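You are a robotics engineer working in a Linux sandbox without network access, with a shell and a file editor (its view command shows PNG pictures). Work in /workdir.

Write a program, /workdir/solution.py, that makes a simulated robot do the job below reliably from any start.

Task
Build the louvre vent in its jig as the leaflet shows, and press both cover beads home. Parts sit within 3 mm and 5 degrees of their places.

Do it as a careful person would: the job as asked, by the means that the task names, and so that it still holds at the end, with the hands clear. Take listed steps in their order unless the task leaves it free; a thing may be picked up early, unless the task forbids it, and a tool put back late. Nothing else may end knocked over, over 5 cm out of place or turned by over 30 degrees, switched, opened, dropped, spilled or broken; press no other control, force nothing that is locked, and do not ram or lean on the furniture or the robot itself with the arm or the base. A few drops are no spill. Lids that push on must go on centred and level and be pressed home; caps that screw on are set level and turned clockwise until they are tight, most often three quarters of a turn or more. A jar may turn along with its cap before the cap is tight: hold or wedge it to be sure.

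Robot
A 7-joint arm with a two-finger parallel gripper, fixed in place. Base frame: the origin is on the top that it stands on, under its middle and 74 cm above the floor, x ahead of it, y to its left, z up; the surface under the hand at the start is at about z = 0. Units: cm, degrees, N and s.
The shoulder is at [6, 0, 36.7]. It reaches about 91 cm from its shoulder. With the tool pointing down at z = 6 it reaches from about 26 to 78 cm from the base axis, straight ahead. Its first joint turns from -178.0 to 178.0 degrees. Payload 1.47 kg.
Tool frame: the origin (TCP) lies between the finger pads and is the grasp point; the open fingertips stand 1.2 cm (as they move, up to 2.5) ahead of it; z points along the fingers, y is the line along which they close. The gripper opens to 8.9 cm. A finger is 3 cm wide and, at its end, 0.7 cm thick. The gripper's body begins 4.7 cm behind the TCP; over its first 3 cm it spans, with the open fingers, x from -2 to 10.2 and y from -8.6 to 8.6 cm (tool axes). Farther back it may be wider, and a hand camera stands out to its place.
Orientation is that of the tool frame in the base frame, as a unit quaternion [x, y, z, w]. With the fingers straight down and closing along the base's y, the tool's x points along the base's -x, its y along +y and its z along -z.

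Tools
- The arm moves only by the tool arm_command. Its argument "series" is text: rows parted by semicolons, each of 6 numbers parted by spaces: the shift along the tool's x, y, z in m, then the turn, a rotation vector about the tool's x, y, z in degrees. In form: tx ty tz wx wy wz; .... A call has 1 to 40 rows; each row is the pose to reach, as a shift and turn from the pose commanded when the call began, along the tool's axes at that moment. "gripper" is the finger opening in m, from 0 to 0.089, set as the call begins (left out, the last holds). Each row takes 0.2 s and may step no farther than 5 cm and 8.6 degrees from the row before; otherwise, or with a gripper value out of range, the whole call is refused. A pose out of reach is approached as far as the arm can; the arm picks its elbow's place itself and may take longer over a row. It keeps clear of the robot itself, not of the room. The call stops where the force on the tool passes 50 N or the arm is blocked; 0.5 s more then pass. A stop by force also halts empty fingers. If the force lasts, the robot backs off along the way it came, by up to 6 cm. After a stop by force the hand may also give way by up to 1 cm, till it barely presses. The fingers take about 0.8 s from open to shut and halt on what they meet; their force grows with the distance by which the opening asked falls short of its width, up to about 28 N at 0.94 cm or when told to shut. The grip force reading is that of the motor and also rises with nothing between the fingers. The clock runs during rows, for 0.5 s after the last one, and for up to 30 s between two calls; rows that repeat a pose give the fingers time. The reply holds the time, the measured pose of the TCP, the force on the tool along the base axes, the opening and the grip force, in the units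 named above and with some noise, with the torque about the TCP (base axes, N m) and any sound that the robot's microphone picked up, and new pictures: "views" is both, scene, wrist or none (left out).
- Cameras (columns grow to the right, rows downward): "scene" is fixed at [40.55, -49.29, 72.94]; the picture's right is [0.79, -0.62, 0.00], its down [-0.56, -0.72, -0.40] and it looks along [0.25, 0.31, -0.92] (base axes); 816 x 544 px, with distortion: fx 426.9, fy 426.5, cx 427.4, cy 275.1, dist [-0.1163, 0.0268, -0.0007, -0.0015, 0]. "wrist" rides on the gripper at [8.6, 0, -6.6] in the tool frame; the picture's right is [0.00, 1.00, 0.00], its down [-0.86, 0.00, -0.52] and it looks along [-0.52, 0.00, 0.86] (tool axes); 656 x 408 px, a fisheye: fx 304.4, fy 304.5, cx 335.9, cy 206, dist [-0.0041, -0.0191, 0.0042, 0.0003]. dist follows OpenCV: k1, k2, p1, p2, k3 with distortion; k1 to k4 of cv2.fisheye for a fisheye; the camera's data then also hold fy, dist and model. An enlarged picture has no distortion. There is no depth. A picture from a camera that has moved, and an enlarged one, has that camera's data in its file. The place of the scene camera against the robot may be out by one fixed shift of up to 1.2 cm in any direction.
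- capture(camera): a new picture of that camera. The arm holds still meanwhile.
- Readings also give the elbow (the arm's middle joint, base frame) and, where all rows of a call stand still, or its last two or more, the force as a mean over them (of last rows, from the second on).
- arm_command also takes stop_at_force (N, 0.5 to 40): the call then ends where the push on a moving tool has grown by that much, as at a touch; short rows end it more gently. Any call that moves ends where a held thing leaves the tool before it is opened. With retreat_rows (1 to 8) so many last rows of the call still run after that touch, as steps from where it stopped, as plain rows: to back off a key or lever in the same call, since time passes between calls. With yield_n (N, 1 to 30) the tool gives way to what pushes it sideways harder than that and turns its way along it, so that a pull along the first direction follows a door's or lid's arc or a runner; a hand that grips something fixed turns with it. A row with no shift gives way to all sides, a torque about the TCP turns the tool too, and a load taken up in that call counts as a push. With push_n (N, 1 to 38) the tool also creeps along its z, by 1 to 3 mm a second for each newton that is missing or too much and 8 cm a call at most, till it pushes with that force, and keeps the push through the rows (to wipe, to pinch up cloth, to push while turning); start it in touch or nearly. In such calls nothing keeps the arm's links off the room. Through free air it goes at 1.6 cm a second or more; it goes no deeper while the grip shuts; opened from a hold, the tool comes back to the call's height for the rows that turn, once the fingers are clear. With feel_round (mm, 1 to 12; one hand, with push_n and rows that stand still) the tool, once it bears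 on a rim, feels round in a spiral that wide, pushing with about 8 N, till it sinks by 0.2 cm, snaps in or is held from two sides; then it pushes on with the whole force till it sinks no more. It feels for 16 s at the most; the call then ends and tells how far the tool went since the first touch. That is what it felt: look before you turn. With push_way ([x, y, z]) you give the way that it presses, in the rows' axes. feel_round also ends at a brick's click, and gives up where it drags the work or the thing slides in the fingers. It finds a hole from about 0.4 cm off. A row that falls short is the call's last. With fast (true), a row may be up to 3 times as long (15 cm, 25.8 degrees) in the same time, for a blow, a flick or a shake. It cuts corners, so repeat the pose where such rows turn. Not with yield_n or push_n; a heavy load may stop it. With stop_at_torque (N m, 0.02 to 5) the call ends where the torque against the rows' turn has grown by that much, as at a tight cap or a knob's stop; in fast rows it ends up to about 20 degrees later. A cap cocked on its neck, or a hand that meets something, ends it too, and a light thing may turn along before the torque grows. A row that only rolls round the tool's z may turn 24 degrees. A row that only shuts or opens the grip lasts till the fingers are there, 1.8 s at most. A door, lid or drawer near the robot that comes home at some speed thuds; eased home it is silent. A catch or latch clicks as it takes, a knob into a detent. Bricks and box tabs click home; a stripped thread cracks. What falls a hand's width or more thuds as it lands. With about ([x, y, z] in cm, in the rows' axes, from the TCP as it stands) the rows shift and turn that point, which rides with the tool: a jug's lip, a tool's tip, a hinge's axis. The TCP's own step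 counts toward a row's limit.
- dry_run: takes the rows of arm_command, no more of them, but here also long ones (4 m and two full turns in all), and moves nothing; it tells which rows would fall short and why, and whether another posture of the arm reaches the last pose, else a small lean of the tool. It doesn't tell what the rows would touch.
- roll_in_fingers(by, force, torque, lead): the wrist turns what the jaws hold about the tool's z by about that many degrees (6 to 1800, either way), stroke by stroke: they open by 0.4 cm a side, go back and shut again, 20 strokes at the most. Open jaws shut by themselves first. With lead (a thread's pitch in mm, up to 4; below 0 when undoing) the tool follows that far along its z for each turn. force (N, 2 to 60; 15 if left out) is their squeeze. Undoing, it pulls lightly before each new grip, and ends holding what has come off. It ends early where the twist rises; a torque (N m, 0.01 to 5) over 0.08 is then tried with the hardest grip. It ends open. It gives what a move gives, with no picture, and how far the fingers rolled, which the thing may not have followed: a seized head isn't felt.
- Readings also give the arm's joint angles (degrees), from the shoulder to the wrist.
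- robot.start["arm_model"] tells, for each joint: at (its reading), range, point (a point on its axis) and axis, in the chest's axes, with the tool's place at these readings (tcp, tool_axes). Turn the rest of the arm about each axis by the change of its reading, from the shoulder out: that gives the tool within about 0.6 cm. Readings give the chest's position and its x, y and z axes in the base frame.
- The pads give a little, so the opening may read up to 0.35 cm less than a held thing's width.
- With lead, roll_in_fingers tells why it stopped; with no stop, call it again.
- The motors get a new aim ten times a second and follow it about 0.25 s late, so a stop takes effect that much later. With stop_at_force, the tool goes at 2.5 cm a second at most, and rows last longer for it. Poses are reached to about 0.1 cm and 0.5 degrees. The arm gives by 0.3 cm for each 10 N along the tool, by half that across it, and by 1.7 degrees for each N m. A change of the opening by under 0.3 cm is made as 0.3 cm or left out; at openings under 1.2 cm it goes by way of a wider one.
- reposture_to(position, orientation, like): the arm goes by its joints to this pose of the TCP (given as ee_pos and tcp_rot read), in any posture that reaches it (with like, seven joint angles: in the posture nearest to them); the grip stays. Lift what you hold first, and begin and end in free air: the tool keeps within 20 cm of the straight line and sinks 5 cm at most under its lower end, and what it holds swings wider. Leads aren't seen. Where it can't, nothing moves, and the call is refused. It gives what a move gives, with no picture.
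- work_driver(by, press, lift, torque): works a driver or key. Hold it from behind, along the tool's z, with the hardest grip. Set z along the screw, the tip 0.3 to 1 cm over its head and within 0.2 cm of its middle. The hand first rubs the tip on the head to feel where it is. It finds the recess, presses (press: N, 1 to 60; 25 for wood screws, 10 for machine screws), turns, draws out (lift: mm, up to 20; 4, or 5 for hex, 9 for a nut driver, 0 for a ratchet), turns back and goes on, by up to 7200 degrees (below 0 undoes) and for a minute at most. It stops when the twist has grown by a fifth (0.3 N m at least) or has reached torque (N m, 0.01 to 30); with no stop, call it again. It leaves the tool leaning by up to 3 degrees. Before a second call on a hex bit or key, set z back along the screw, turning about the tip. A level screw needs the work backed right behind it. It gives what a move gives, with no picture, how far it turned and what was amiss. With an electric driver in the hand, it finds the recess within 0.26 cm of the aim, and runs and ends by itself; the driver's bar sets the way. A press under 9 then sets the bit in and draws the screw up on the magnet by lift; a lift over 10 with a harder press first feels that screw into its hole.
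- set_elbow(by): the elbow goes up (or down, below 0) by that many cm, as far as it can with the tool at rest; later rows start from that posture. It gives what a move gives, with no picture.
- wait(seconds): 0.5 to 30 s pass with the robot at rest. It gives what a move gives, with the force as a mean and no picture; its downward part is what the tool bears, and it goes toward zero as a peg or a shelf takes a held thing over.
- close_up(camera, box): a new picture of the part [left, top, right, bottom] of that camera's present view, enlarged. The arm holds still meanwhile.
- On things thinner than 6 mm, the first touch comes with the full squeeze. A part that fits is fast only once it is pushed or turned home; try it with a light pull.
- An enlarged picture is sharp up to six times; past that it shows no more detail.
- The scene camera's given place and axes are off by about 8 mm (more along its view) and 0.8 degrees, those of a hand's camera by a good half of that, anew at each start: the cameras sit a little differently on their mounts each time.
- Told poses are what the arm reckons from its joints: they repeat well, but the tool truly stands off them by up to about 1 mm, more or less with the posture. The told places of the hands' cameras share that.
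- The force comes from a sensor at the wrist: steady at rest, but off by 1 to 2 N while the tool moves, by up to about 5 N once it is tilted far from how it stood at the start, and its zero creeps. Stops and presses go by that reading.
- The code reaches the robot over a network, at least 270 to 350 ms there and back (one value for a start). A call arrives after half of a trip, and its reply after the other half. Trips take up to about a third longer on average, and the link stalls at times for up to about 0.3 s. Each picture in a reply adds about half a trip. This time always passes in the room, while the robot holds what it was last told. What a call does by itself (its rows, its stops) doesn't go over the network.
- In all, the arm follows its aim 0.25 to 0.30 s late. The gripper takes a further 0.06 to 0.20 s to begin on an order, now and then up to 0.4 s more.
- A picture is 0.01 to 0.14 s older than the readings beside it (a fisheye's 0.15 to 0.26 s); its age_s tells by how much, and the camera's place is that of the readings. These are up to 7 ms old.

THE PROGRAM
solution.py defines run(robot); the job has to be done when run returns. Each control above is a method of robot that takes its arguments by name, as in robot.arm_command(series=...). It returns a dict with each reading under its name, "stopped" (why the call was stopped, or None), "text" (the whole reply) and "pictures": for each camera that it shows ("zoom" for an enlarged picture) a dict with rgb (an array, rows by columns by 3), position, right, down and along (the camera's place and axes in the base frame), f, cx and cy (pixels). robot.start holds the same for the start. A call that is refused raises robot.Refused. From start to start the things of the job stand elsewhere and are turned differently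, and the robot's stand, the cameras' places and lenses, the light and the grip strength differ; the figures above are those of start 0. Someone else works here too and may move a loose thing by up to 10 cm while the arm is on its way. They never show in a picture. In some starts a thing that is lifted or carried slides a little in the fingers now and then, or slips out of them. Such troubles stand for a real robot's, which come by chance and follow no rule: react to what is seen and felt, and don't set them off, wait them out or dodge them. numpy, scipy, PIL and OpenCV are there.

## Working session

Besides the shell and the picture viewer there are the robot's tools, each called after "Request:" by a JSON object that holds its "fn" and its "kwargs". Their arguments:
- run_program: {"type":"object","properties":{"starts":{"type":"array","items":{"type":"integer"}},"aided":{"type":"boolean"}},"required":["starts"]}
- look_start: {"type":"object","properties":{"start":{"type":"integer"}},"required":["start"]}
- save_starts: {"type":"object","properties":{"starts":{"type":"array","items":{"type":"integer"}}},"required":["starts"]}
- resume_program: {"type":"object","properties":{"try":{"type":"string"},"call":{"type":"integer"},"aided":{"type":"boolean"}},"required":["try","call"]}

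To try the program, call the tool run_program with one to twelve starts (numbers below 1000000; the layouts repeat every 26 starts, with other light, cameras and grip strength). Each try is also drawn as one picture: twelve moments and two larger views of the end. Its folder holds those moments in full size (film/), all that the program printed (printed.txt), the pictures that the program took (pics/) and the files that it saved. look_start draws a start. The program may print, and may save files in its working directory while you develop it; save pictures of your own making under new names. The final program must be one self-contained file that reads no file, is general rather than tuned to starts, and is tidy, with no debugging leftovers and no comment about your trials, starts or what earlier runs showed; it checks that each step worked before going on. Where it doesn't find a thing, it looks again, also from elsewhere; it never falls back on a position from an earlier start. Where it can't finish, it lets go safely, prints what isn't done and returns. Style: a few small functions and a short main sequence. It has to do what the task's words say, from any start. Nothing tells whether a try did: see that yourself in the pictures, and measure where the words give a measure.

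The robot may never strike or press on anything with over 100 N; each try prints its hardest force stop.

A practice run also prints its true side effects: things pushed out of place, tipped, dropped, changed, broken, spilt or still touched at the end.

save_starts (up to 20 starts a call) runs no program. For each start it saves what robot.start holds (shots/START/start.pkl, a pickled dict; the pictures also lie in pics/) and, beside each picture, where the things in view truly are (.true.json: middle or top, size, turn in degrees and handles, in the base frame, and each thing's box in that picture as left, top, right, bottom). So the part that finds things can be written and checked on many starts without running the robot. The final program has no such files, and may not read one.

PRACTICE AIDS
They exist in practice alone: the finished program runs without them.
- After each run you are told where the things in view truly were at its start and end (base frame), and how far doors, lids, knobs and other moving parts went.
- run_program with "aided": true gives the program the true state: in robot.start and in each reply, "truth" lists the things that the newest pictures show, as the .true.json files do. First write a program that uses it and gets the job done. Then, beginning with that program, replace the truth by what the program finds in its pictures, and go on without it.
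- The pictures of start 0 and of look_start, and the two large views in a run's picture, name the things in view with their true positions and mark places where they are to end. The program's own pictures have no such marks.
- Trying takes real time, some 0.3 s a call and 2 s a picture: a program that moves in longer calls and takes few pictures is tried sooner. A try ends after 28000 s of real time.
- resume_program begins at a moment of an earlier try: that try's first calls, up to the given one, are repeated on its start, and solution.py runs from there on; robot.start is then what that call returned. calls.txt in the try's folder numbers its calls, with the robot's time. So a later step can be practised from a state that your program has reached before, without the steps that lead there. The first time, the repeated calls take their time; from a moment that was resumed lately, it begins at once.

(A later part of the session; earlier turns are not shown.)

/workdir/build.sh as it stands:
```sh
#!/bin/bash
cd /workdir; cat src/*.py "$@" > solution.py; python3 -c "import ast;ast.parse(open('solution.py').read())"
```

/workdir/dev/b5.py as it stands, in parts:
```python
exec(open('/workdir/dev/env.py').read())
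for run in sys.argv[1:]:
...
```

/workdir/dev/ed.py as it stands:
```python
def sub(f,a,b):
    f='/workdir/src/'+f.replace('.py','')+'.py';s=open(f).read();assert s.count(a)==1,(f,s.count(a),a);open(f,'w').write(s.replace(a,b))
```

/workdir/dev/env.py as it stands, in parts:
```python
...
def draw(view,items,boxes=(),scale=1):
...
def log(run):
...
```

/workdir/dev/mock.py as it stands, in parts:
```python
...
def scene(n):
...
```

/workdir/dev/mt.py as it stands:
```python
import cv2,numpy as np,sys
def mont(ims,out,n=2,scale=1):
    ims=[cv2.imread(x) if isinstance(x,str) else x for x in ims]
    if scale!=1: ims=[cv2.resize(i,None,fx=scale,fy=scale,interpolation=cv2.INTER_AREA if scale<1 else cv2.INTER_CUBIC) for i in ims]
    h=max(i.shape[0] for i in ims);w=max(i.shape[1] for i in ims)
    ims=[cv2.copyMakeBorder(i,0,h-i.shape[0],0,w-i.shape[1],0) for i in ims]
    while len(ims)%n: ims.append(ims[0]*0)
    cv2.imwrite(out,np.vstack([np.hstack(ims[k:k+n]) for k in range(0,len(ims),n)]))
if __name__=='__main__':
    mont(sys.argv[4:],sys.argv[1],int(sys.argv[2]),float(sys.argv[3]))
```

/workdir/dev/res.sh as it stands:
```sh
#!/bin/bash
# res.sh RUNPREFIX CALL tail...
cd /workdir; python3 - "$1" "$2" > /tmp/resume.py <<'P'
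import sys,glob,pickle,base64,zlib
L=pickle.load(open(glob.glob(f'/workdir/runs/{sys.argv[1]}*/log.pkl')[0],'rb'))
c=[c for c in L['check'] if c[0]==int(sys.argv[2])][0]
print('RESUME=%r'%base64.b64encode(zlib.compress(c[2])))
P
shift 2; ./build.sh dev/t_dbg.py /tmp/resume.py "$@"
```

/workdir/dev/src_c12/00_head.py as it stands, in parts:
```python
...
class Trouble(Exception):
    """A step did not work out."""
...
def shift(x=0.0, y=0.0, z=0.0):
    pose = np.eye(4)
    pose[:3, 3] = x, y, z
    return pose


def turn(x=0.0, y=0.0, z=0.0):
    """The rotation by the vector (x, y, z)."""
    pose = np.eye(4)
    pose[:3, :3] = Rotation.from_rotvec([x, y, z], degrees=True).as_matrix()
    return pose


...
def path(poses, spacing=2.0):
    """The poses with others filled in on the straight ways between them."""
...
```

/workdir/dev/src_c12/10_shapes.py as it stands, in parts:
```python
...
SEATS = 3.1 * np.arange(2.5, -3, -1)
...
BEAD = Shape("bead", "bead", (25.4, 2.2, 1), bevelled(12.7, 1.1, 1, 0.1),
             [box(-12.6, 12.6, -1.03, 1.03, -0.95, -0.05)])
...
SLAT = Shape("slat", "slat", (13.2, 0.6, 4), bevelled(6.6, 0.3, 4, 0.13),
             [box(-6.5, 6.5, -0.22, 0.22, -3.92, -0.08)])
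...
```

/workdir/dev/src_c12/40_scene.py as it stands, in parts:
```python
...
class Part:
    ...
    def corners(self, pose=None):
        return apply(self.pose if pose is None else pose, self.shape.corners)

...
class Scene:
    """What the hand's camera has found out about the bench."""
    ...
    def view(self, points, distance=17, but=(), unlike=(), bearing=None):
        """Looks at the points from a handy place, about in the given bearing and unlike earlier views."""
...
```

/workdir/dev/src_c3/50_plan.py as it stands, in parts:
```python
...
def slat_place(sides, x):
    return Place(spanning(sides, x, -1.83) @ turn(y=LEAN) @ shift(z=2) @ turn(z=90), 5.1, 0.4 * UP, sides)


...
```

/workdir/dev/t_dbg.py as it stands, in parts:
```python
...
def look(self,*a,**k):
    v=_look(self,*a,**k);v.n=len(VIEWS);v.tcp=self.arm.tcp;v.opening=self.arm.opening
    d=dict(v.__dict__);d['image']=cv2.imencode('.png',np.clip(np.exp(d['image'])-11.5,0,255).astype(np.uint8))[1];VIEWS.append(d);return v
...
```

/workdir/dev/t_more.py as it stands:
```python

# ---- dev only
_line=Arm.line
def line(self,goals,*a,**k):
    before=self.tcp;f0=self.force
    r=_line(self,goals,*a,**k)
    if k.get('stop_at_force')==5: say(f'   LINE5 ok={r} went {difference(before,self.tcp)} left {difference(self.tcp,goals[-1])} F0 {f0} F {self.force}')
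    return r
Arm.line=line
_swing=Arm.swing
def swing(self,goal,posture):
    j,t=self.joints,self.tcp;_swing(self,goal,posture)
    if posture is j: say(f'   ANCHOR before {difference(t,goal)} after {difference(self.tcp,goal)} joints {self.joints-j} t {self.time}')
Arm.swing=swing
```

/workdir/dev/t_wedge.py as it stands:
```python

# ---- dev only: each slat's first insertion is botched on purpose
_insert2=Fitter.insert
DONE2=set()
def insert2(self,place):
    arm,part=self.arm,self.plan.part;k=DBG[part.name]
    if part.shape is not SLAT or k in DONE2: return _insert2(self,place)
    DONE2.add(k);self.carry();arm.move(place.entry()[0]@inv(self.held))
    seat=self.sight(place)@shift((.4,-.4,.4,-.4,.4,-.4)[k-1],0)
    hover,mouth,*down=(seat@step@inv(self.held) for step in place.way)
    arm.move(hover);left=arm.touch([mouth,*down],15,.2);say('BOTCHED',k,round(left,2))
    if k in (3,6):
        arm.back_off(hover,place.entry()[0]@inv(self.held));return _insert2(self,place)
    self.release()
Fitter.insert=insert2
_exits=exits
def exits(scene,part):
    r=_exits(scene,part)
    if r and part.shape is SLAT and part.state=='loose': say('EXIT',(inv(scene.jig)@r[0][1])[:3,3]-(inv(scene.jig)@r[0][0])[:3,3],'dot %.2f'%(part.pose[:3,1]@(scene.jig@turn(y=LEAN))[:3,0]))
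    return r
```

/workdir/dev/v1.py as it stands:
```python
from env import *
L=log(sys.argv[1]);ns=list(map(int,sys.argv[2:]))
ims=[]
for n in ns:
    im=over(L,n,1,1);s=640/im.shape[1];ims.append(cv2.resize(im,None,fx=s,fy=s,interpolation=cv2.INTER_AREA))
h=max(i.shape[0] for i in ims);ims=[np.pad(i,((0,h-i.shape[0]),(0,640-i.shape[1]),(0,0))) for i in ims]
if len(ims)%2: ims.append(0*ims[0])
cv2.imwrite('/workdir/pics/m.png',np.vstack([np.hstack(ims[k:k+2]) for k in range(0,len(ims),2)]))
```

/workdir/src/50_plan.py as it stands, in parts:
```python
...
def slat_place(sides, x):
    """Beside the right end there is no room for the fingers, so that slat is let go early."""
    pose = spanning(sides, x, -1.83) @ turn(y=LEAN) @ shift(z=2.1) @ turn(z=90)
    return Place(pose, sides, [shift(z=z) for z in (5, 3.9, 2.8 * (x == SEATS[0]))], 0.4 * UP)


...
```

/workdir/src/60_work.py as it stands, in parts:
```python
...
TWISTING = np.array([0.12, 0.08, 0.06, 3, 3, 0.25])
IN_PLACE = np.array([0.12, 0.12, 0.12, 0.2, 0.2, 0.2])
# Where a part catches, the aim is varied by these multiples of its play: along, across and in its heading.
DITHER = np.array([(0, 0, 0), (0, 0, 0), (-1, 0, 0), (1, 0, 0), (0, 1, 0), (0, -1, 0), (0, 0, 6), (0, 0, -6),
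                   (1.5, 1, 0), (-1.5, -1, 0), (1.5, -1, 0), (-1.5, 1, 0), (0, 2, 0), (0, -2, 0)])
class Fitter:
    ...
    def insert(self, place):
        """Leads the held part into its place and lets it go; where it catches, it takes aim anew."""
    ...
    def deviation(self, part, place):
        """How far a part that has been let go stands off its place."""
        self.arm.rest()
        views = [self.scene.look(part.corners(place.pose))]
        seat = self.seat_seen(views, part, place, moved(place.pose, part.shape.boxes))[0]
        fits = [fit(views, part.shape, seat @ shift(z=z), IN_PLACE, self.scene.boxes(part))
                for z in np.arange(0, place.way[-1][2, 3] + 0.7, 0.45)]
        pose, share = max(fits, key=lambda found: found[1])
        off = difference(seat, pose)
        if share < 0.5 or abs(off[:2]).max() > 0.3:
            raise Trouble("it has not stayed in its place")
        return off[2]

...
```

Request:
{"fn": "resume_program", "kwargs": {"try": "031_start103", "call": 388}}

```text
start 103: the program ran to its end; ended at 5860 s after 2904 calls; force stops 0; side effects: none; picture: runs/033_start103/film.png
truly, at the start (base frame, cm): louvre slat middle [63.1, -6.5, 2.5], turned -45.0 degrees; louvre slat middle [65.6, -9.0, 2.5], turned -45.0 degrees; louvre slat middle [68.1, -11.5, 2.5], turned -45.0 degrees; louvre slat middle [70.5, -13.9, 2.5], turned -45.0 degrees; louvre slat middle [73.0, -16.4, 2.5], turned -45.0 degrees; louvre slat middle [75.5, -18.9, 2.5], turned -45.0 degrees; louvre side middle [24.5, 7.6, 2.0], turned 67.0 degrees; louvre end middle [76.7, -32.0, 2.0], turned 154.0 degrees; louvre side middle [22.4, 23.9, 2.0], turned 52.0 degrees; louvre end middle [58.7, -27.7, 2.0],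 turned 109.0 degrees; cover bead middle [23.8, 32.7, 1.2], turned 45.0 degrees; cover bead middle [14.1, 39.9, 1.0], turned -161.0 degrees; leaflet middle [54.2, 27.6, 13.3], turned -45.0 degrees
truly, at the end (base frame, cm): louvre slat middle [49.6, -0.2, 3.0], turned -45.0 degrees; louvre slat middle [47.4, 2.0, 3.0], turned -45.0 degrees; louvre slat middle [45.3, 4.2, 3.0], turned 135.0 degrees; louvre slat middle [43.1, 6.4, 3.0], turned -45.0 degrees; louvre slat middle [41.6, 8.6, 3.4], turned -157.0 degrees; louvre slat middle [38.7, 10.8, 3.0], turned 135.0 degrees; louvre side middle [39.1, 0.3, 2.8], turned -45.0 degrees; louvre end middle [36.2, 13.3, 2.8], turned -45.0 degrees; louvre side middle [49.2, 10.4, 2.8], turned -45.0 degrees; louvre end middle [52.1, -2.6, 2.8], turned 135.0 degrees; cover bead middle [49.5, 10.6, 5.4], turned -45.0 degrees; cover bead middle [39.1, 0.3, 4.9], turned 135.0 degrees; leaflet middle [54.2, 27.7, 13.3], turned -45.0 degrees
Mishap with a part (slat): it has not stayed in its place.
Mishap with a part (slat): it has not stayed in its place.
Mishap with a part (slat): it has stuck halfway and may have turned in the fingers.
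Mishap with a part (slat): it has not stayed in its place.
Mishap with a part (slat): the picture does not show it clearly in the fingers.
Mishap with a part (slat): it has stuck halfway and may have turned in the fingers.
Mishap with a part (slat): it has stuck halfway and may have turned in the fingers.
Mishap with a part (slat): it has stuck halfway and may have turned in the fingers.
Mishap with a part (slat): it has stuck halfway and may have turned in the fingers.
Mishap with a part (slat): it has stuck halfway and may have turned in the fingers.
Mishap with a part (slat): it has stuck halfway and may have turned in the fingers.
Mishap with a part (slat): it has stuck halfway and may have turned in the fingers.
Mishap with a part (slat): it has stuck halfway and may have turned in the fingers.
Mishap with a part (slat): it has stuck halfway and may have turned in the fingers.
Mishap with a part (bead): it does not go in.
Mishap with a part (bead): it does not go in.
Mishap with a part (bead): it does not go in.
Mishap with a part (bead): it does not go in.
Mishap with a part (bead): it does not go in.
Mishap with a part (bead): it does not go in.
Mishap with a part (bead): it does not go in.
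Mishap with a part (bead): it does not go in.
Mishap with a part (bead): the hand was stopped (stopped in row 7: the held thing left the tool; the commanded pose is now the measured one).
Mishap with a part (bead): it does not go in.
Mishap with a part (bead): it does not go in.
Mishap with a part (bead): it does not go in.
Mishap with a part (bead): it does not go in.
Mishap with a part (bead): the picture does not show it clearly in the fingers.
Mishap with a part (bead): it does not go in.
Mishap with a part (bead): the arm was stopped on its way (the held thing left the tool; the commanded pose is now the measured one).
Mishap with a part (bead): it does not go in.
Mishap with a part (bead): the fingertips do not feel it in its place.
The vent is not finished: a part (bead) could not be put in its place. Not built in: bead.
```

```bash
cd /workdir && grep -v "fit#" runs/033_start103/log.txt | grep -E "==|PRINT|BOTCH|EXIT|deviation|locate|slid|push_on|HEARD|touch.*left [0-9]\.[3-9]|touch.*left [1-9]|sight" | awk '/== bead/{c++} c<1' | cut -c1-150 | head -150
```

```text
== slat call 389 t=731.1
 measure_held c406 t770.3 slid [-0.04 -0.01  0.    0.01 -0.03 -0.13]
 sight c406 t770.3 seat [ 0.08 -0.1   0.06  0.06  0.08 -0.05]
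 touch c408 t776.2 left 0.39 [-0.03 -0.08  0.39  0.17  0.68  0.36] F[-1.4 -3.4  6.6]
BOTCHED 1 0.39
PRINT Mishap with a part (slat): it has not stayed in its place.
 locate c421 t797.4 slat [51.09 -0.36  4.31] jig [8.9 0.9 4.3] yaw 71.8 roll 61 pitch 17.4
EXIT [2.89 0.   3.45] dot -0.95
 measure_held c436 t830.9 slid [-0.04 -0.02 -0.01  0.33 -0.28 -0.04]
 sight c436 t830.9 seat [ 0.08 -0.07  0.07  0.07  0.15 -0.05]
 deviation c444 t844.7 2.3240119457255766
 push_on c451 t862.8 
 deviation c453 t864.1 -0.06845012736743072
== slat call 454 t=867.0
 measure_held c470 t906.5 slid [-0.06  0.    0.1   0.02 -0.25 -0.1 ]
 sight c470 t906.5 seat [ 0.07 -0.07  0.08  0.08  0.06  0.01]
 touch c472 t914.1 left 1.96 [ 0.43 -0.18  1.9  -0.02  0.05 -0.52] F[ 0.1 -1.   1.1]
BOTCHED 2 1.96
PRINT Mishap with a part (slat): it has not stayed in its place.
 touch c478 t923.2 left 0.47 [ 0.42 -0.2  -0.02 -0.15  0.02 -0.58] F[-0.3 -0.6 -0.3]
 locate c485 t934.6 slat [48.06  1.11  4.57] jig [ 5.8 -0.2  4.6] yaw 104.4 roll 45 pitch -16.4
EXIT [2.89 0.   3.45] dot -1.00
 measure_held c502 t975.0 slid [ 0.04  0.04 -0.    0.01 -0.02 -0.03]
 sight c502 t975.0 seat [-0.05 -0.01  0.05  0.06  0.09 -0.01]
 deviation c510 t992.2 0.07572921669984822
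== slat call 511 t=994.4
 measure_held c529 t1029.2 slid [-0.02  0.    0.09  0.01  0.32 -0.1 ]
 sight c529 t1029.2 seat [ 0.05 -0.05  0.03 -0.04  0.06  0.01]
 touch c531 t1037.4 left 1.35 [-0.03 -0.1   1.35  0.3   0.59  0.32] F[-1.1 -1.3  1.9]
BOTCHED 3 1.35
 measure_held c540 t1048.8 slid [ 0.03  0.    0.09  0.27 -2.1  -0.01]
 sight c540 t1048.8 seat [ 0.05 -0.04  0.03 -0.    0.06  0.04]
 touch c543 t1058.8 left 1.19 [-0.02 -0.06  1.19  0.24  0.51  0.36] F[-0.7 -1.3  2.5]
PRINT Mishap with a part (slat): it has stuck halfway and may have turned in the fingers.
 touch c552 t1079.5 left 1.51 [-0.04 -0.07  1.51  0.19 -0.17 -0.2 ] F[-0.1 -0.2  0.4]
 locate c560 t1093.2 slat [ 67.65 -11.86   3.09] jig [28.8  4.5  3.1] yaw -90.0 roll 0 pitch 5.0
EXIT [0.  0.  2.1] dot 0.77
 measure_held c574 t1124.3 slid [-0.   -0.02  0.01  0.    0.07 -0.13]
 sight c574 t1124.3 seat [ 0.05 -0.03  0.03 -0.04  0.06  0.02]
 deviation c582 t1141.4 0.1017810615774728
== slat call 583 t=1143.5
 measure_held c600 t1178.8 slid [-0.07 -0.01 -0.   -0.01  1.29 -0.09]
 sight c600 t1178.8 seat [ 0.05 -0.04  0.07 -0.02  0.11 -0.03]
 touch c602 t1186.0 left 1.99 [ 0.34 -0.13  1.96  0.08 -0.17 -0.66] F[ 0.2 -0.4  1.5]
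BOTCHED 4 1.99
PRINT Mishap with a part (slat): it has not stayed in its place.
 touch c608 t1194.9 left 0.38 [ 0.34 -0.15  0.03 -0.02 -0.21 -0.67] F[-0.2 -0.6 -0.5]
 locate c615 t1204.1 slat [43.62  5.44  4.53] jig [-0.4 -0.3  4.5] yaw 104.7 roll 46 pitch -16.7
EXIT [2.89 0.   3.45] dot -1.00
 measure_held c631 t1241.1 slid [-0.05  0.03  0.02  0.01  0.01  0.05]
 sight c631 t1241.1 seat [-0.    0.02  0.07 -0.03  0.18 -0.1 ]
 deviation c639 t1257.7 0.0662743645365893
== slat call 640 t=1259.8
 measure_held c658 t1294.0 slid [-0.02 -0.01  0.01  0.    0.02 -0.11]
 sight c658 t1294.0 seat [ 0.03 -0.    0.02 -0.02  0.04 -0.09]
 touch c660 t1302.2 left 1.19 [-0.06 -0.07  1.18  0.08  0.28  0.7 ] F[-0.5 -1.6  0.9]
BOTCHED 5 1.19
 deviation c664 t1307.3 0.04000568616832112
== slat call 665 t=1309.5
 measure_held c682 t1341.1 slid [-0.26 -0.01  0.08 -0.    1.47 -0.13]
 sight c682 t1341.1 seat [ 0.05  0.01  0.04 -0.03 -0.01 -0.04]
 touch c684 t1348.2 left 2.44 [ 0.44 -0.05  2.4   0.14  0.05 -0.61] F[-0.4 -1.3  1. ]
BOTCHED 6 2.44
PRINT Mishap with a part (slat): the picture does not show it clearly in the fingers.
 touch c699 t1374.6 left 3.55 [0.08 0.27 3.54 0.29 0.34 0.22] F[-0.3 -0.3 -0.6]
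 locate c707 t1386.3 slat [ 74.13 -19.82   2.06] jig [39.   3.5  2.1] yaw 104.3 roll 89 pitch 0.6
EXIT [0.  0.  2.1] dot -0.65
EXIT [0.  0.  2.1] dot -0.65
EXIT [0.  0.  2.1] dot -0.65
 measure_held c722 t1416.2 slid [ 0.17  0.01  0.    0.77 -0.01 -1.25]
 touch c724 t1425.7 left 0.66 [-0.66 -0.01 -0.03 -0.3  -0.18  0.17] F[ 0.9 -0.6  0.4]
 locate c736 t1446.6 slat [ 72.42 -22.02   7.06] jig [39.3  0.7  7.1] yaw -81.9 roll 8 pitch -57.3
EXIT [0.  0.  2.1] dot 0.77
 measure_held c753 t1483.0 slid [-0.07  0.01 -0.01  0.    0.01 -0.12]
 sight c753 t1483.0 seat [ 0.07  0.01  0.07 -0.02 -0.01 -0.06]
 touch c756 t1493.9 left 0.67 [ 0.   -0.01  0.67 -0.02  0.04  0.04] F[ 0.2 -1.1  0.6]
PRINT Mishap with a part (slat): it has stuck halfway and may have turned in the fingers.
 locate c777 t1539.6 slat [ 72.38 -22.04   7.07] jig [39.3  0.7  7.1] yaw 165.8 roll 76 pitch -57.3
EXIT [0.  0.  2.1] dot -0.77
 measure_held c795 t1578.8 slid [-0.03 -0.   -0.    0.   -0.03 -0.06]
 sight c795 t1578.8 seat [ 0.05 -0.01  0.08 -0.02 -0.01 -0.06]
 touch c798 t1589.3 left 0.64 [-0.01 -0.02  0.64 -0.19 -0.05 -0.11] F[-0.3 -1.4  0.8]
PRINT Mishap with a part (slat): it has stuck halfway and may have turned in the fingers.
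 locate c818 t1632.9 slat [ 72.69 -21.65   7.01] jig [39.3  1.1  7. ] yaw -157.7 roll -68 pitch -57.3
EXIT [0.  0.  2.1] dot 0.77
 measure_held c835 t1667.8 slid [-0.04  0.03  0.02  0.01 -0.01  0.1 ]
 sight c835 t1667.8 seat [ 0.03  0.01  0.07  0.02  0.14 -0.14]
 touch c838 t1677.6 left 1.13 [-0.02  0.05  1.13  0.22 -0.07  0.13] F[ 0.3 -1.   1.2]
PRINT Mishap with a part (slat): it has stuck halfway and may have turned in the fingers.
 locate c858 t1719.8 slat [ 73.09 -21.31   7.08] jig [39.3  1.7  7.1] yaw 45.4 roll 45 pitch 57.3
EXIT [0.  0.  2.1] dot -0.77
 measure_held c876 t1759.7 slid [-0.28  0.03  0.03  0.01 -1.9   0.1 ]
 sight c876 t1759.7 seat [ 0.03  0.02  0.04 -0.01  0.14 -0.15]
 touch c878 t1765.0 left 0.33 [-0.04  0.01  0.33  0.13  0.58 -0.09] F[ 0.  -0.9 -0.6]
 measure_held c883 t1770.2 slid [-0.3   0.04  0.03  0.02 -1.9   0.13]
 sight c883 t1770.2 seat [ 0.02  0.04  0.07  0.02  0.14 -0.15]
 measure_held c890 t1780.8 slid [-0.29  0.02  0.04  0.03 -1.91  0.19]
 sight c890 t1780.8 seat [ 0.02 -0.01  0.04  0.02  0.15 -0.17]
 measure_held c897 t1791.5 slid [-0.3   0.02  0.05  0.05 -1.9   0.2 ]
 sight c897 t1791.5 seat [ 0.03  0.02  0.06  0.    0.15 -0.17]
 touch c900 t1801.3 left 1.44 [ 0.05  0.03  1.44 -0.06 -0.14  0.14] F[ 0.1 -1.8  2.6]
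PRINT Mishap with a part (slat): it has stuck halfway and may have turned in the fingers.
 touch c910 t1824.8 left 1.40 [-1.39 -0.13  0.1  -0.05 -0.13  0.2 ] F[ 0.8 -1.4  0.2]
 locate c921 t1847.0 slat [ 72.18 -20.51   6.96] jig [38.1  1.6  7. ] yaw -0.1 roll 90 pitch -56.3
EXIT [0.  0.  2.1] dot 0.63
 measure_held c938 t1882.9 slid [-0.05  0.03  0.   -1.07  0.52  0.14]
 sight c938 t1882.9 seat [ 0.04  0.02  0.05 -0.01  0.11 -0.14]
 touch c941 t1892.7 left 1.33 [-0.11  0.12  1.32 -0.09  0.09 -0.43] F[0.9 0.6 2.1]
PRINT Mishap with a part (slat): it has stuck halfway and may have turned in the fingers.
 touch c951 t1912.4 left 2.27 [-2.23 -0.39 -0.04  0.1  -0.14  0.13] F[-0.4  0.  -0.4]
 locate c978 t1958.5 slat [ 75.27 -19.07   2.5 ] jig [39.3  4.8  2.5] yaw 89.9 roll -1 pitch -0.1
EXIT [0.  0.  2.1] dot -0.75
 measure_held c994 t1991.7 slid [-0.03  0.04  0.02  0.01 -0.02  0.02]
 sight c994 t1991.7 seat [ 0.04  0.01  0.05  0.01  0.11 -0.14]
 touch c997 t2000.7 left 2.09 [-0.    0.04  2.09  0.17 -0.16  0.2 ] F[-1.5 -1.4  2.2]
PRINT Mishap with a part (slat): it has stuck halfway and may have turned in the fingers.
 locate c1015 t2035.6 slat [ 75.32 -19.11   2.61] jig [39.3  4.8  2.6] yaw -90.2 roll 1 pitch 0.1
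EXIT [0.  0.  2.1] dot 0.76
 measure_held c1030 t2067.2 slid [ 0.01  0.02  0.    0.48 -1.18  0.08]
 sight c1030 t2067.2 seat [ 0.04  0.    0.07  0.02  0.11 -0.13]
 touch c1033 t2076.6 left 2.13 [ 0.    0.03  2.13  0.22 -0.09  0.14] F[-0.2 -0.7  3.1]
PRINT Mishap with a part (slat): it has stuck halfway and may have turned in the fingers.
 touch c1043 t2097.2 left 2.01 [-0.    0.01  2.01  0.08 -0.04  0.1 ] F[-0.1 -0.8  0.1]
 locate c1052 t2110.1 slat [ 75.44 -19.07   2.57] jig [39.4  4.9  2.6] yaw -90.0 roll 2 pitch -0.0
EXIT [0.  0.  2.1] dot 0.74
 measure_held c1067 t2142.2 slid [ 0.3   0.05  0.04  0.03 -1.6   0.02]
 sight c1067 t2142.2 seat [ 0.03 -0.04  0.09  0.03  0.13 -0.14]
 touch c1070 t2151.2 left 2.13 [-0.04  0.06  2.13  0.21 -0.08  0.02] F[-0.2 -0.5  3.9]
PRINT Mishap with a part (slat): it has stuck halfway and may have turned in the fingers.
 touch c1079 t2172.5 left 0.62 [ 0.    0.05  0.61 -0.16  0.17  0.07] F[ 0.  -0.9  0. ]
 locate c1087 t2183.8 slat [ 75.45 -18.99   2.54] jig [39.3  5.   2.5] yaw -90.2 roll 2 pitch 0.0
EXIT [0.  0.  2.1] dot 0.74
 measure_held c1102 t2216.4 slid [ 0.04  0.01  0.    0.58 -0.7  -0.01]
 sight c1102 t2216.4 seat [ 0.03 -0.03  0.07  0.02  0.11 -0.15]
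 touch c1105 t2225.4 left 2.10 [ 0.02  0.01  2.1   0.19 -0.13 -0.01] F[-0.8 -1.2  2.6]
PRINT Mishap with a part (slat): it has stuck halfway and may have turned in the fingers.
 touch c1115 t2247.7 left 0.68 [ 0.05  0.12  0.66 -0.19  0.31  0.22] F[ 0.  -1.1  0. ]
 locate c1123 t2259.1 slat [ 75.54 -18.94   2.52] jig [39.4  5.1  2.5] yaw -90.1 roll 2 pitch 0.1
EXIT [0.  0.  2.1] dot 0.74
 measure_held c1138 t2291.5 slid [-0.02  0.    0.01  0.01 -0.03  0.  ]
 sight c1138 t2291.5 seat [ 0.03 -0.05  0.08  0.02 -0.03 -0.03]
 deviation c1146 t2308.3 0.05759041093032735
 locate c1153 t2320.4 bead [14.12 39.92  1.43] jig [-45.7   3.2   1.4] yaw 64.4 roll -3 pitch 1.0
 locate c1160 t2333.0 bead [23.82 32.75  1.64] jig [-33.8   5.    1.6] yaw 90.0 roll -1 pitch -0.1
```

View /workdir/runs/033_start103/film.png

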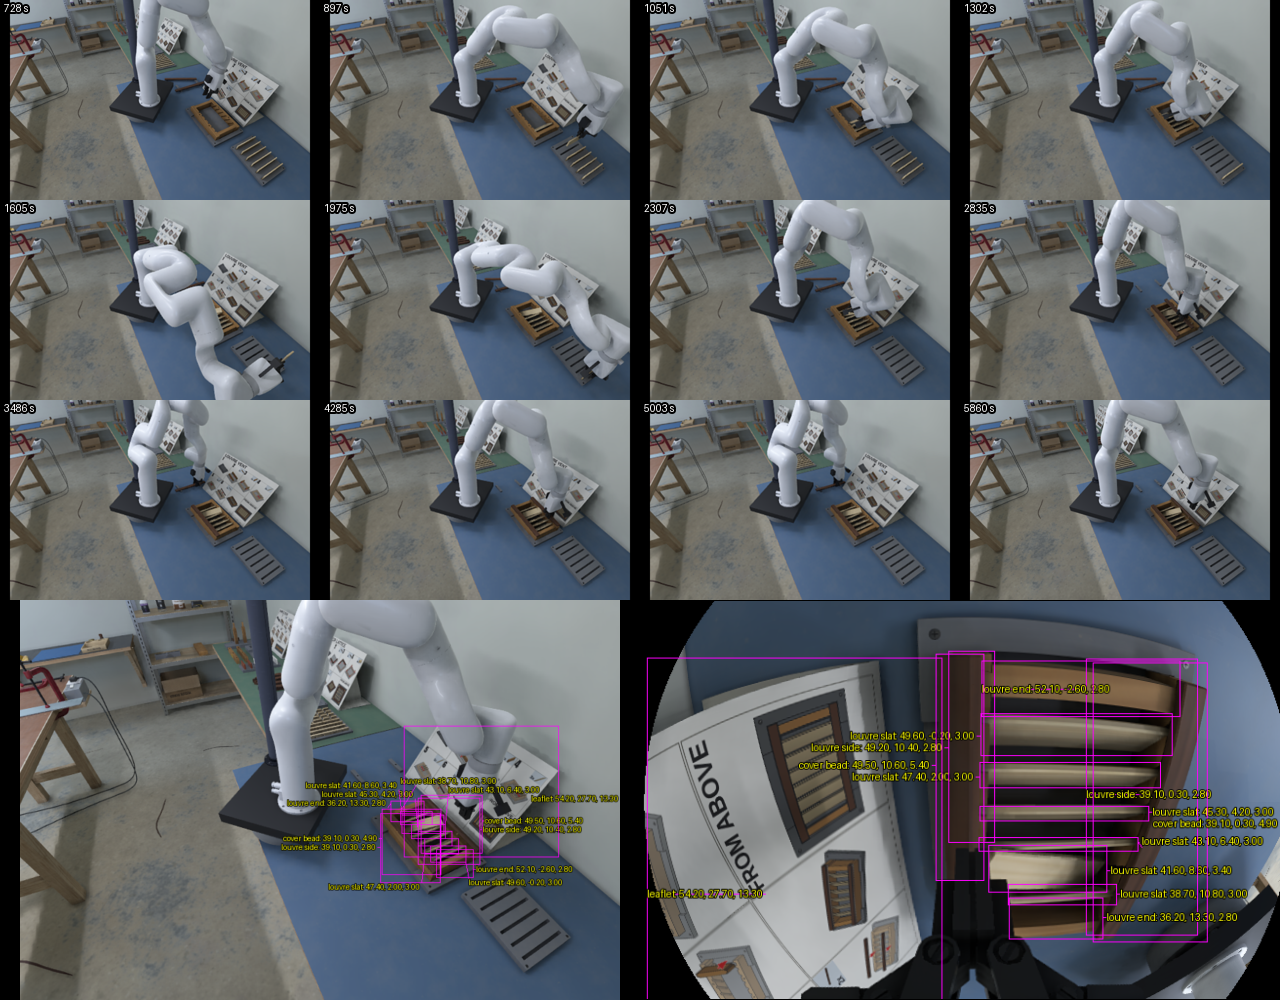

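```bash
cd /workdir; grep -n -A12 "BOTCHED 5" runs/033_start103/log.txt | cut -c1-140; V=$(grep -A12 "BOTCHED 5" runs/033_start103/log.txt | grep -o "group v\[[0-9]*" | head -1 | grep -o "[0-9]*$"); cd dev; python3 v1.py 033_start103 $V $((V+2))
```

```text
287:BOTCHED 5 1.19
288- grip c661 t1304.1 1.30 -> 1.29
289- release c662 t1305.9 
290-  fit#134 group v[35] 0.72 d=[ 0.04  0.01  0.13 -0.04 -0.    0.02]
291-  fit#135 slat v[35] 0.58 d=[ 0.05  0.25  0.04  0.01  0.02 -0.29]
292-  fit#136 slat v[35] 0.58 d=[ 0.07  0.23  0.04  0.01  0.02 -0.35]
293- deviation c664 t1307.3 0.04000568616832112
294-== slat call 665 t=1309.5
295- touch c667 t1313.0 left 0.09 [-0.   -0.05 -0.08 -0.17 -0.02 -0.23] F[-0.1 -0.8 -0.6]
296- let_go c667 t1313.0 
297- grip c668 t1317.0 2.83 -> 2.8
298-  fit#137 slat v[36] 0.86 d=[ 0.11  0.04  0.06 -0.11  0.02  0.  ]
299-  fit#138 slat v[36] 0.85 d=[ 0.1   0.03  0.03 -0.02  0.   -0.  ]
```

View /workdir/pics/m.png

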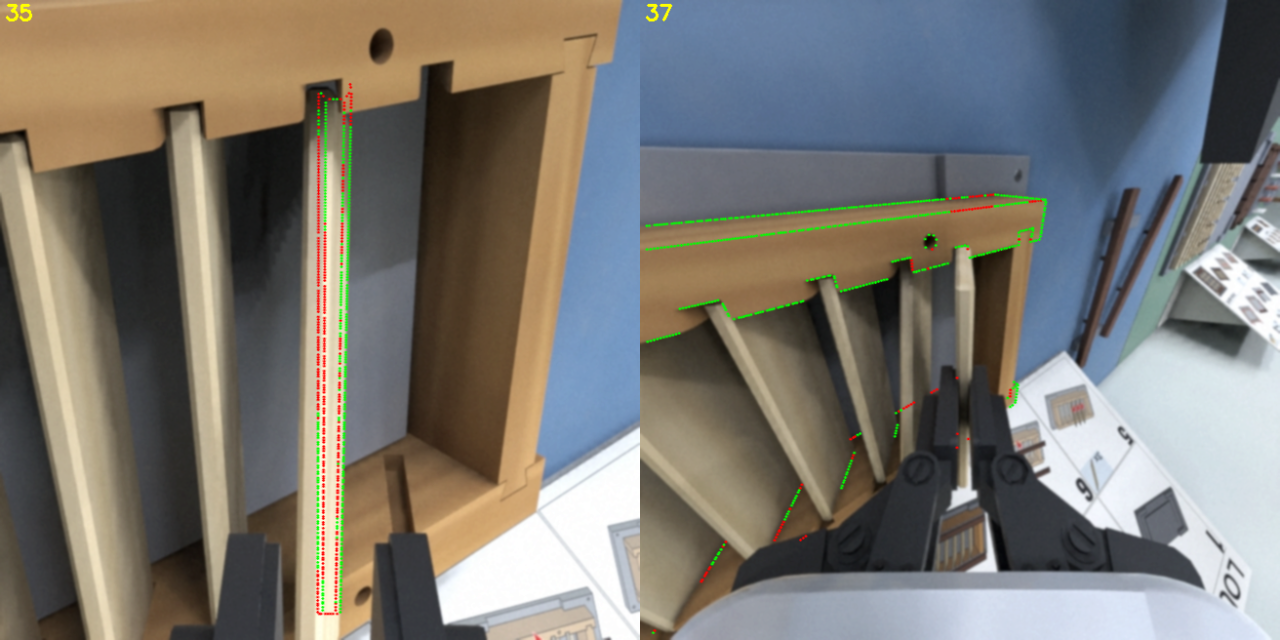

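```bash
cd /workdir && cat > /tmp/e.py <<'EOF'
import sys;sys.path.insert(0,'/workdir/dev')
from ed import sub
sub('60_work','''        views = [self.scene.look(part.corners(place.pose))]
''','''        views = [self.scene.look(part.corners(place.pose))]
        if part.shape is SLAT:  # edge-on, it would hardly show that it stands askew
            views.append(self.scene.view(part.corners(place.pose), 14))
''')
EOF
python3 /tmp/e.py; cat > dev/t_nobead.py <<'EOF'

# ---- dev only: stops before the beads
_locate3=Scene.locate
def locate3(self,part):
    if part.shape is BEAD: raise Trouble('enough')
    return _locate3(self,part)
Scene.locate=locate3
EOF
grep "== slat" runs/031_start99/log.txt runs/031_start139/log.txt runs/026_start*/log.txt | awk -F: '!s[$1]++'; sed -i 's/if k in (3,6):/if k in (3,):/' dev/t_wedge.py; dev/res.sh 031_start78 276 dev/t_more.py dev/t_wedge.py dev/t_nobead.py
```

```text
runs/031_start99/log.txt:== slat call 271 t=504.9
runs/031_start139/log.txt:== slat call 242 t=464.4
runs/026_start105/log.txt:== slat call 208 t=400.4
runs/026_start106/log.txt:== slat call 189 t=387.5
runs/026_start109/log.txt:== slat call 245 t=432.2
runs/026_start112/log.txt:== slat call 207 t=396.2
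runs/026_start114/log.txt:== slat call 271 t=536.0
runs/026_start115/log.txt:== slat call 244 t=490.8
runs/026_start119/log.txt:== slat call 199 t=398.1
runs/026_start121/log.txt:== slat call 319 t=575.8
runs/026_start122/log.txt:== slat call 283 t=575.8
runs/026_start126/log.txt:== slat call 181 t=343.8
```

Request:
{"fn": "resume_program", "kwargs": {"try": "031_start78", "call": 276}}

```text
start 78: the program ran to its end; ended at 1379 s after 431 calls; force stops 0; side effects: none; picture: runs/034_start78/film.png
truly, at the start (base frame, cm): louvre slat middle [40.0, -29.3, 2.5], turned -90.0 degrees; louvre slat middle [40.0, -32.8, 2.5], turned -90.0 degrees; louvre slat middle [40.0, -36.3, 2.5], turned -90.0 degrees; louvre slat middle [40.0, -39.8, 2.5], turned -90.0 degrees; louvre slat middle [40.0, -43.3, 2.5], turned -90.0 degrees; louvre slat middle [40.0, -46.8, 2.5], turned -90.0 degrees; louvre side middle [21.5, 13.5, 2.0], turned -7.0 degrees; louvre end middle [17.2, -34.2, 2.0], turned -111.0 degrees; louvre side middle [28.9, 20.0, 2.0], turned -3.0 degrees; louvre end middle [55.9, -54.1, 2.0], turned 125.0 degrees; cover bead middle [40.0, 26.3, 1.2], turned 0.0 degrees; cover bead middle [35.0, 35.0, 0.9], turned -171.0 degrees; leaflet middle [57.8, -5.0, 13.3], turned -89.0 degrees
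truly, at the end (base frame, cm): louvre slat middle [35.0, -15.3, 3.0], turned -90.0 degrees; louvre slat middle [35.0, -12.2, 3.0], turned 90.0 degrees; louvre slat middle [35.0, -9.1, 3.0], turned -90.0 degrees; louvre slat middle [35.0, -6.0, 3.0], turned -90.0 degrees; louvre slat middle [35.0, -2.9, 3.0], turned 90.0 degrees; louvre slat middle [35.0, 0.2, 3.0], turned -90.0 degrees; louvre side middle [27.9, -7.5, 2.8], turned -90.0 degrees; louvre end middle [35.0, 3.7, 2.8], turned -90.0 degrees; louvre side middle [42.1, -7.5, 2.8], turned -90.0 degrees; louvre end middle [35.0, -18.7, 2.8], turned -90.0 degrees; cover bead middle [40.0, 26.3, 1.2], turned 0.0 degrees; cover bead middle [35.0, 35.0, 0.9], turned -171.0 degrees; leaflet middle [57.8, -5.0, 13.3], turned -89.0 degrees
Mishap with a part (slat): it has not stayed in its place.
Mishap with a part (slat): the hand was stopped (stopped in row 8: the held thing left the tool; the commanded pose is now the measured one).
Mishap with a part (slat): it has not stayed in its place.
Mishap with a part (slat): the fingers met something on their way down.
Mishap with a part (slat): it has stuck halfway and may have turned in the fingers.
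Mishap with a part (slat): it has not stayed in its place.
Mishap with a part (slat): it has not stayed in its place.
Mishap with a part (slat): it has not stayed in its place.
The vent is not finished: enough. Not built in: bead, bead.
```

```bash
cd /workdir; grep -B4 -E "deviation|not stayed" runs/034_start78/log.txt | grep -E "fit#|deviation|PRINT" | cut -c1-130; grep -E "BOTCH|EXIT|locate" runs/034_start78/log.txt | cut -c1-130
```

```text
  fit#12 slat v[2, 3] 0.27 d=[ 0.02 -0.1  -0.02 -0.01 -0.02  0.11]
  fit#13 slat v[2, 3] 0.24 d=[ 0.07  0.09 -0.27 -0.01 -0.07 -0.08]
  fit#14 slat v[2, 3] 0.27 d=[ 0.19  0.   -0.06  0.   -0.03  0.09]
  fit#15 slat v[2, 3] 0.28 d=[ 0.19  0.   -0.23 -0.01 -0.02  0.1 ]
PRINT Mishap with a part (slat): it has not stayed in its place.
  fit#34 slat v[8, 9] 0.33 d=[ 0.08 -0.05  0.04  0.02  0.03  0.07]
  fit#35 slat v[8, 9] 0.34 d=[-0.01  0.12 -0.24 -0.01  0.12 -0.04]
  fit#36 slat v[8, 9] 0.13 d=[ 0.23  0.28 -0.28 -0.01  0.02  0.08]
  fit#37 slat v[8, 9] 0.46 d=[ 0.   -0.21  0.28  0.02  0.02  0.06]
 deviation c336 t634.6 -0.04742677403383588
  fit#53 group v[15, 16] 0.69 d=[ 0.02 -0.06  0.09 -0.09 -0.17  0.21]
  fit#54 slat v[15, 16] 0.22 d=[-0.   -0.2   0.14 -0.01  0.01  0.04]
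  fit#55 slat v[15, 16] 0.23 d=[ 0.   -0.2   0.24 -0.01 -0.02  0.02]
PRINT Mishap with a part (slat): it has not stayed in its place.
  fit#82 group v[25, 26] 0.85 d=[ 0.02  0.    0.01 -0.05  0.01  0.06]
  fit#83 slat v[25, 26] 0.98 d=[-0.   -0.04 -0.11  0.23 -0.03 -0.04]
  fit#84 slat v[25, 26] 0.63 d=[ 0.07 -0.03 -0.22 -0.    0.02 -0.05]
 deviation c436 t855.4 -0.11404122448106158
  fit#110 group v[34, 35] 0.85 d=[ 0.01 -0.02  0.04  0.06 -0.24  0.23]
  fit#111 slat v[34, 35] 0.99 d=[-0.   -0.05 -0.13  0.23  0.09 -0.21]
  fit#112 slat v[34, 35] 0.63 d=[ 0.08 -0.04 -0.24 -0.01  0.15 -0.25]
 deviation c508 t1001.5 -0.13153914502864872
  fit#120 group v[38, 39] 0.74 d=[-0.01 -0.01  0.04  0.2   0.29 -0.15]
  fit#121 slat v[38, 39] 0.26 d=[-0.   -0.2   0.23 -0.01 -0.01  0.06]
  fit#122 slat v[38, 39] 0.30 d=[ 0.01 -0.17  0.09 -0.    0.    0.16]
PRINT Mishap with a part (slat): it has not stayed in its place.
  fit#136 group v[44, 45] 0.90 d=[-0.02 -0.07  0.05  0.11 -0.13  0.06]
  fit#137 slat v[44, 45] 0.99 d=[-0.   -0.02 -0.11  0.16  0.03 -0.07]
  fit#138 slat v[44, 45] 0.62 d=[ 0.06 -0.01 -0.22  0.01  0.03 -0.11]
 deviation c567 t1120.6 -0.10831376118242275
  fit#146 group v[48, 49] 0.76 d=[ 0.02 -0.04  0.04 -0.02 -0.15 -0.01]
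  fit#147 slat v[48, 49] 0.25 d=[-0.   -0.24  0.23  0.01  0.04  0.04]
  fit#148 slat v[48, 49] 0.25 d=[ 0.13  0.21  0.23 -0.    0.04  0.04]
PRINT Mishap with a part (slat): it has not stayed in its place.
  fit#172 group v[56, 57] 0.89 d=[-0.01 -0.05  0.06 -0.01  0.02 -0.01]
  fit#173 slat v[56, 57] 0.99 d=[ 0.   -0.03 -0.11  0.26  0.04  0.05]
  fit#174 slat v[56, 57] 0.64 d=[-0.01 -0.03  0.11  0.02  0.    0.04]
 deviation c640 t1258.8 -0.10795711537352748
  fit#182 group v[60, 61] 0.61 d=[ 0.02 -0.07  0.1  -0.19 -0.26  0.09]
  fit#183 slat v[60, 61] 0.28 d=[-0.07  0.25  0.02  0.01 -0.06  0.44]
  fit#184 slat v[60, 61] 0.28 d=[ 0.02  0.25 -0.08 -0.   -0.05  0.45]
PRINT Mishap with a part (slat): it has not stayed in its place.
  fit#198 group v[66, 67] 0.91 d=[-0.01 -0.01  0.02  0.12  0.02  0.12]
  fit#199 slat v[66, 67] 0.99 d=[ 0.   -0.01 -0.07  0.13  0.1   0.12]
  fit#200 slat v[66, 67] 0.75 d=[-0.02 -0.    0.09 -0.04 -0.15  0.07]
 deviation c702 t1375.9 -0.07178401829378789
BOTCHED 1 0.29
 locate c310 t580.7 slat [ 35.84 -16.72   4.44] jig [9.2 0.8 4.4] yaw 77.2 roll 52 pitch 17.3
EXIT [2.89 0.   3.45] dot -0.98
 locate c354 t676.1 slat [ 39.01 -32.37   3.06] jig [24.9  4.   3.1] yaw -91.1 roll 12 pitch 5.2
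EXIT [0.  0.  2.1] dot 0.62
BOTCHED 2 1.31
 locate c386 t738.8 slat [ 34.57 -13.27   4.49] jig [ 5.8 -0.4  4.5] yaw 106.4 roll 49 pitch -16.8
EXIT [ 2.89 -0.    3.45] dot -0.99
 locate c403 t780.8 slat [ 34.56 -13.25   4.44] jig [ 5.7 -0.4  4.4] yaw 106.4 roll 49 pitch -16.8
EXIT [2.89 0.   3.45] dot -0.99
BOTCHED 3 1.19
 locate c483 t951.5 slat [ 39.51 -36.2    3.06] jig [28.7  4.5  3.1] yaw -90.1 roll -2 pitch 4.7
EXIT [0.  0.  2.1] dot 0.79
BOTCHED 4 2.58
 locate c541 t1062.4 slat [34.51 -6.99  4.42] jig [-0.5 -0.5  4.4] yaw 106.3 roll 50 pitch -16.9
EXIT [2.89 0.   3.45] dot -0.99
BOTCHED 5 1.91
 locate c600 t1179.2 slat [35.53 -3.91  4.43] jig [-3.6  0.5  4.4] yaw 72.6 roll 52 pitch 16.8
EXIT [2.89 0.   3.45] dot -0.99
BOTCHED 6 1.17
 locate c675 t1322.0 slat [34.73 -0.93  4.55] jig [-6.6 -0.3  4.5] yaw 105.4 roll 46 pitch -16.6
EXIT [ 2.89 -0.    3.45] dot -1.00
```

```bash
cd /workdir && grep -B10 -m1 "deviation" runs/034_start78/log.txt | cut -c1-130; cd dev; python3 - <<'EOF'
exec(open('/workdir/dev/env.py').read())
L=log('034_start78');ims=[]
for k,vi in ((30,1),(83,1),(54,1),(12,1)):
    f=L['fits'][k];v=f['V'][vi]
    ims.append(cv2.resize(draw(v,[(f['S'],f['pose'])],f['boxes']),(500,500),interpolation=cv2.INTER_AREA))
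mont(ims,'/workdir/pics/m.png',2)
EOF
```

```text
 release c331 t629.1 
  fit#29 group v[8, 9] 0.78 d=[ 0.04 -0.02  0.04  0.17  0.13  0.14]
  fit#30 slat v[8, 9] 0.98 d=[ 0.   -0.01 -0.05  0.    0.07  0.07]
  fit#31 slat v[8, 9] 0.59 d=[ 0.03 -0.01 -0.21 -0.01 -0.03  0.05]
  fit#32 slat v[8, 9] 0.54 d=[-0.02 -0.02  0.18 -0.02 -0.15 -0.03]
  fit#33 slat v[8, 9] 0.49 d=[ 0.01 -0.04  0.13 -0.   -0.17 -0.04]
  fit#34 slat v[8, 9] 0.33 d=[ 0.08 -0.05  0.04  0.02  0.03  0.07]
  fit#35 slat v[8, 9] 0.34 d=[-0.01  0.12 -0.24 -0.01  0.12 -0.04]
  fit#36 slat v[8, 9] 0.13 d=[ 0.23  0.28 -0.28 -0.01  0.02  0.08]
  fit#37 slat v[8, 9] 0.46 d=[ 0.   -0.21  0.28  0.02  0.02  0.06]
 deviation c336 t634.6 -0.04742677403383588
```

View /workdir/pics/m.png

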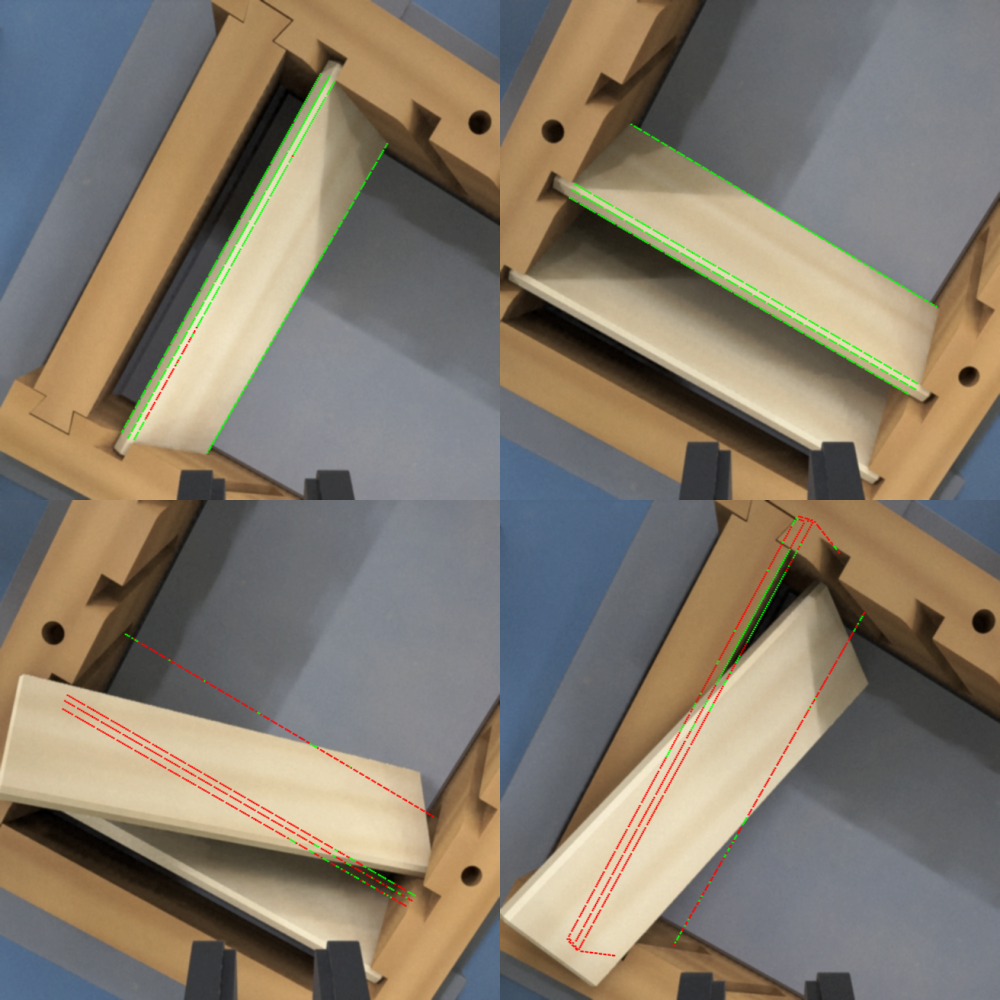

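```bash
cd /workdir && cat > /tmp/e.py <<'EOF'
import sys;sys.path.insert(0,'/workdir/dev')
from ed import sub
sub('60_work','''        views = [self.scene.look(part.corners(place.pose))]
        if part.shape is SLAT:  # edge-on, it would hardly show that it stands askew
            views.append(self.scene.view(part.corners(place.pose), 14))
''','''        views, spread = [self.scene.look(part.corners(place.pose))], IN_PLACE
        if part.shape is SLAT:  # edge-on, it would hardly show that it stands askew
            views, spread = views + [self.scene.view(part.corners(place.pose), 14)], IN_GROOVES
''')
sub('60_work','seat @ shift(z=z), IN_PLACE,','seat @ shift(z=z), spread,')
sub('60_work','''IN_PLACE = np.array([0.12, 0.12, 0.12, 0.2, 0.2, 0.2])
''','''IN_PLACE = np.array([0.12, 0.12, 0.12, 0.2, 0.2, 0.2])
IN_GROOVES = np.array([0.1, 0.12, 0.12, 0.3, 2, 0.2])
''')
sub('50_plan','shift(z=2.1) @ turn(z=90)','shift(z=2) @ turn(z=90)')
sub('50_plan','(5, 3.9, 2.8 * (x == SEATS[0]))','(5.1, 4, 2.9 if x == SEATS[0] else 0.1)')
EOF
python3 /tmp/e.py; ./build.sh dev/t_dbg.py dev/t_more.py; grep -c push_on runs/02[56]*/log.txt | tr '\n' ' '
```

```text
runs/025_start101/log.txt:0 runs/025_start103/log.txt:0 runs/025_start78/log.txt:0 runs/025_start81/log.txt:0 runs/025_start82/log.txt:0 runs/025_start87/log.txt:0 runs/025_start91/log.txt:0 runs/025_start92/log.txt:0 runs/025_start94/log.txt:0 runs/025_start99/log.txt:0 runs/026_start105/log.txt:0 runs/026_start106/log.txt:0 runs/026_start109/log.txt:0 runs/026_start112/log.txt:0 runs/026_start114/log.txt:1 runs/026_start115/log.txt:1 runs/026_start119/log.txt:0 runs/026_start121/log.txt:0 runs/026_start122/log.txt:0 runs/026_start126/log.txt:0 
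```

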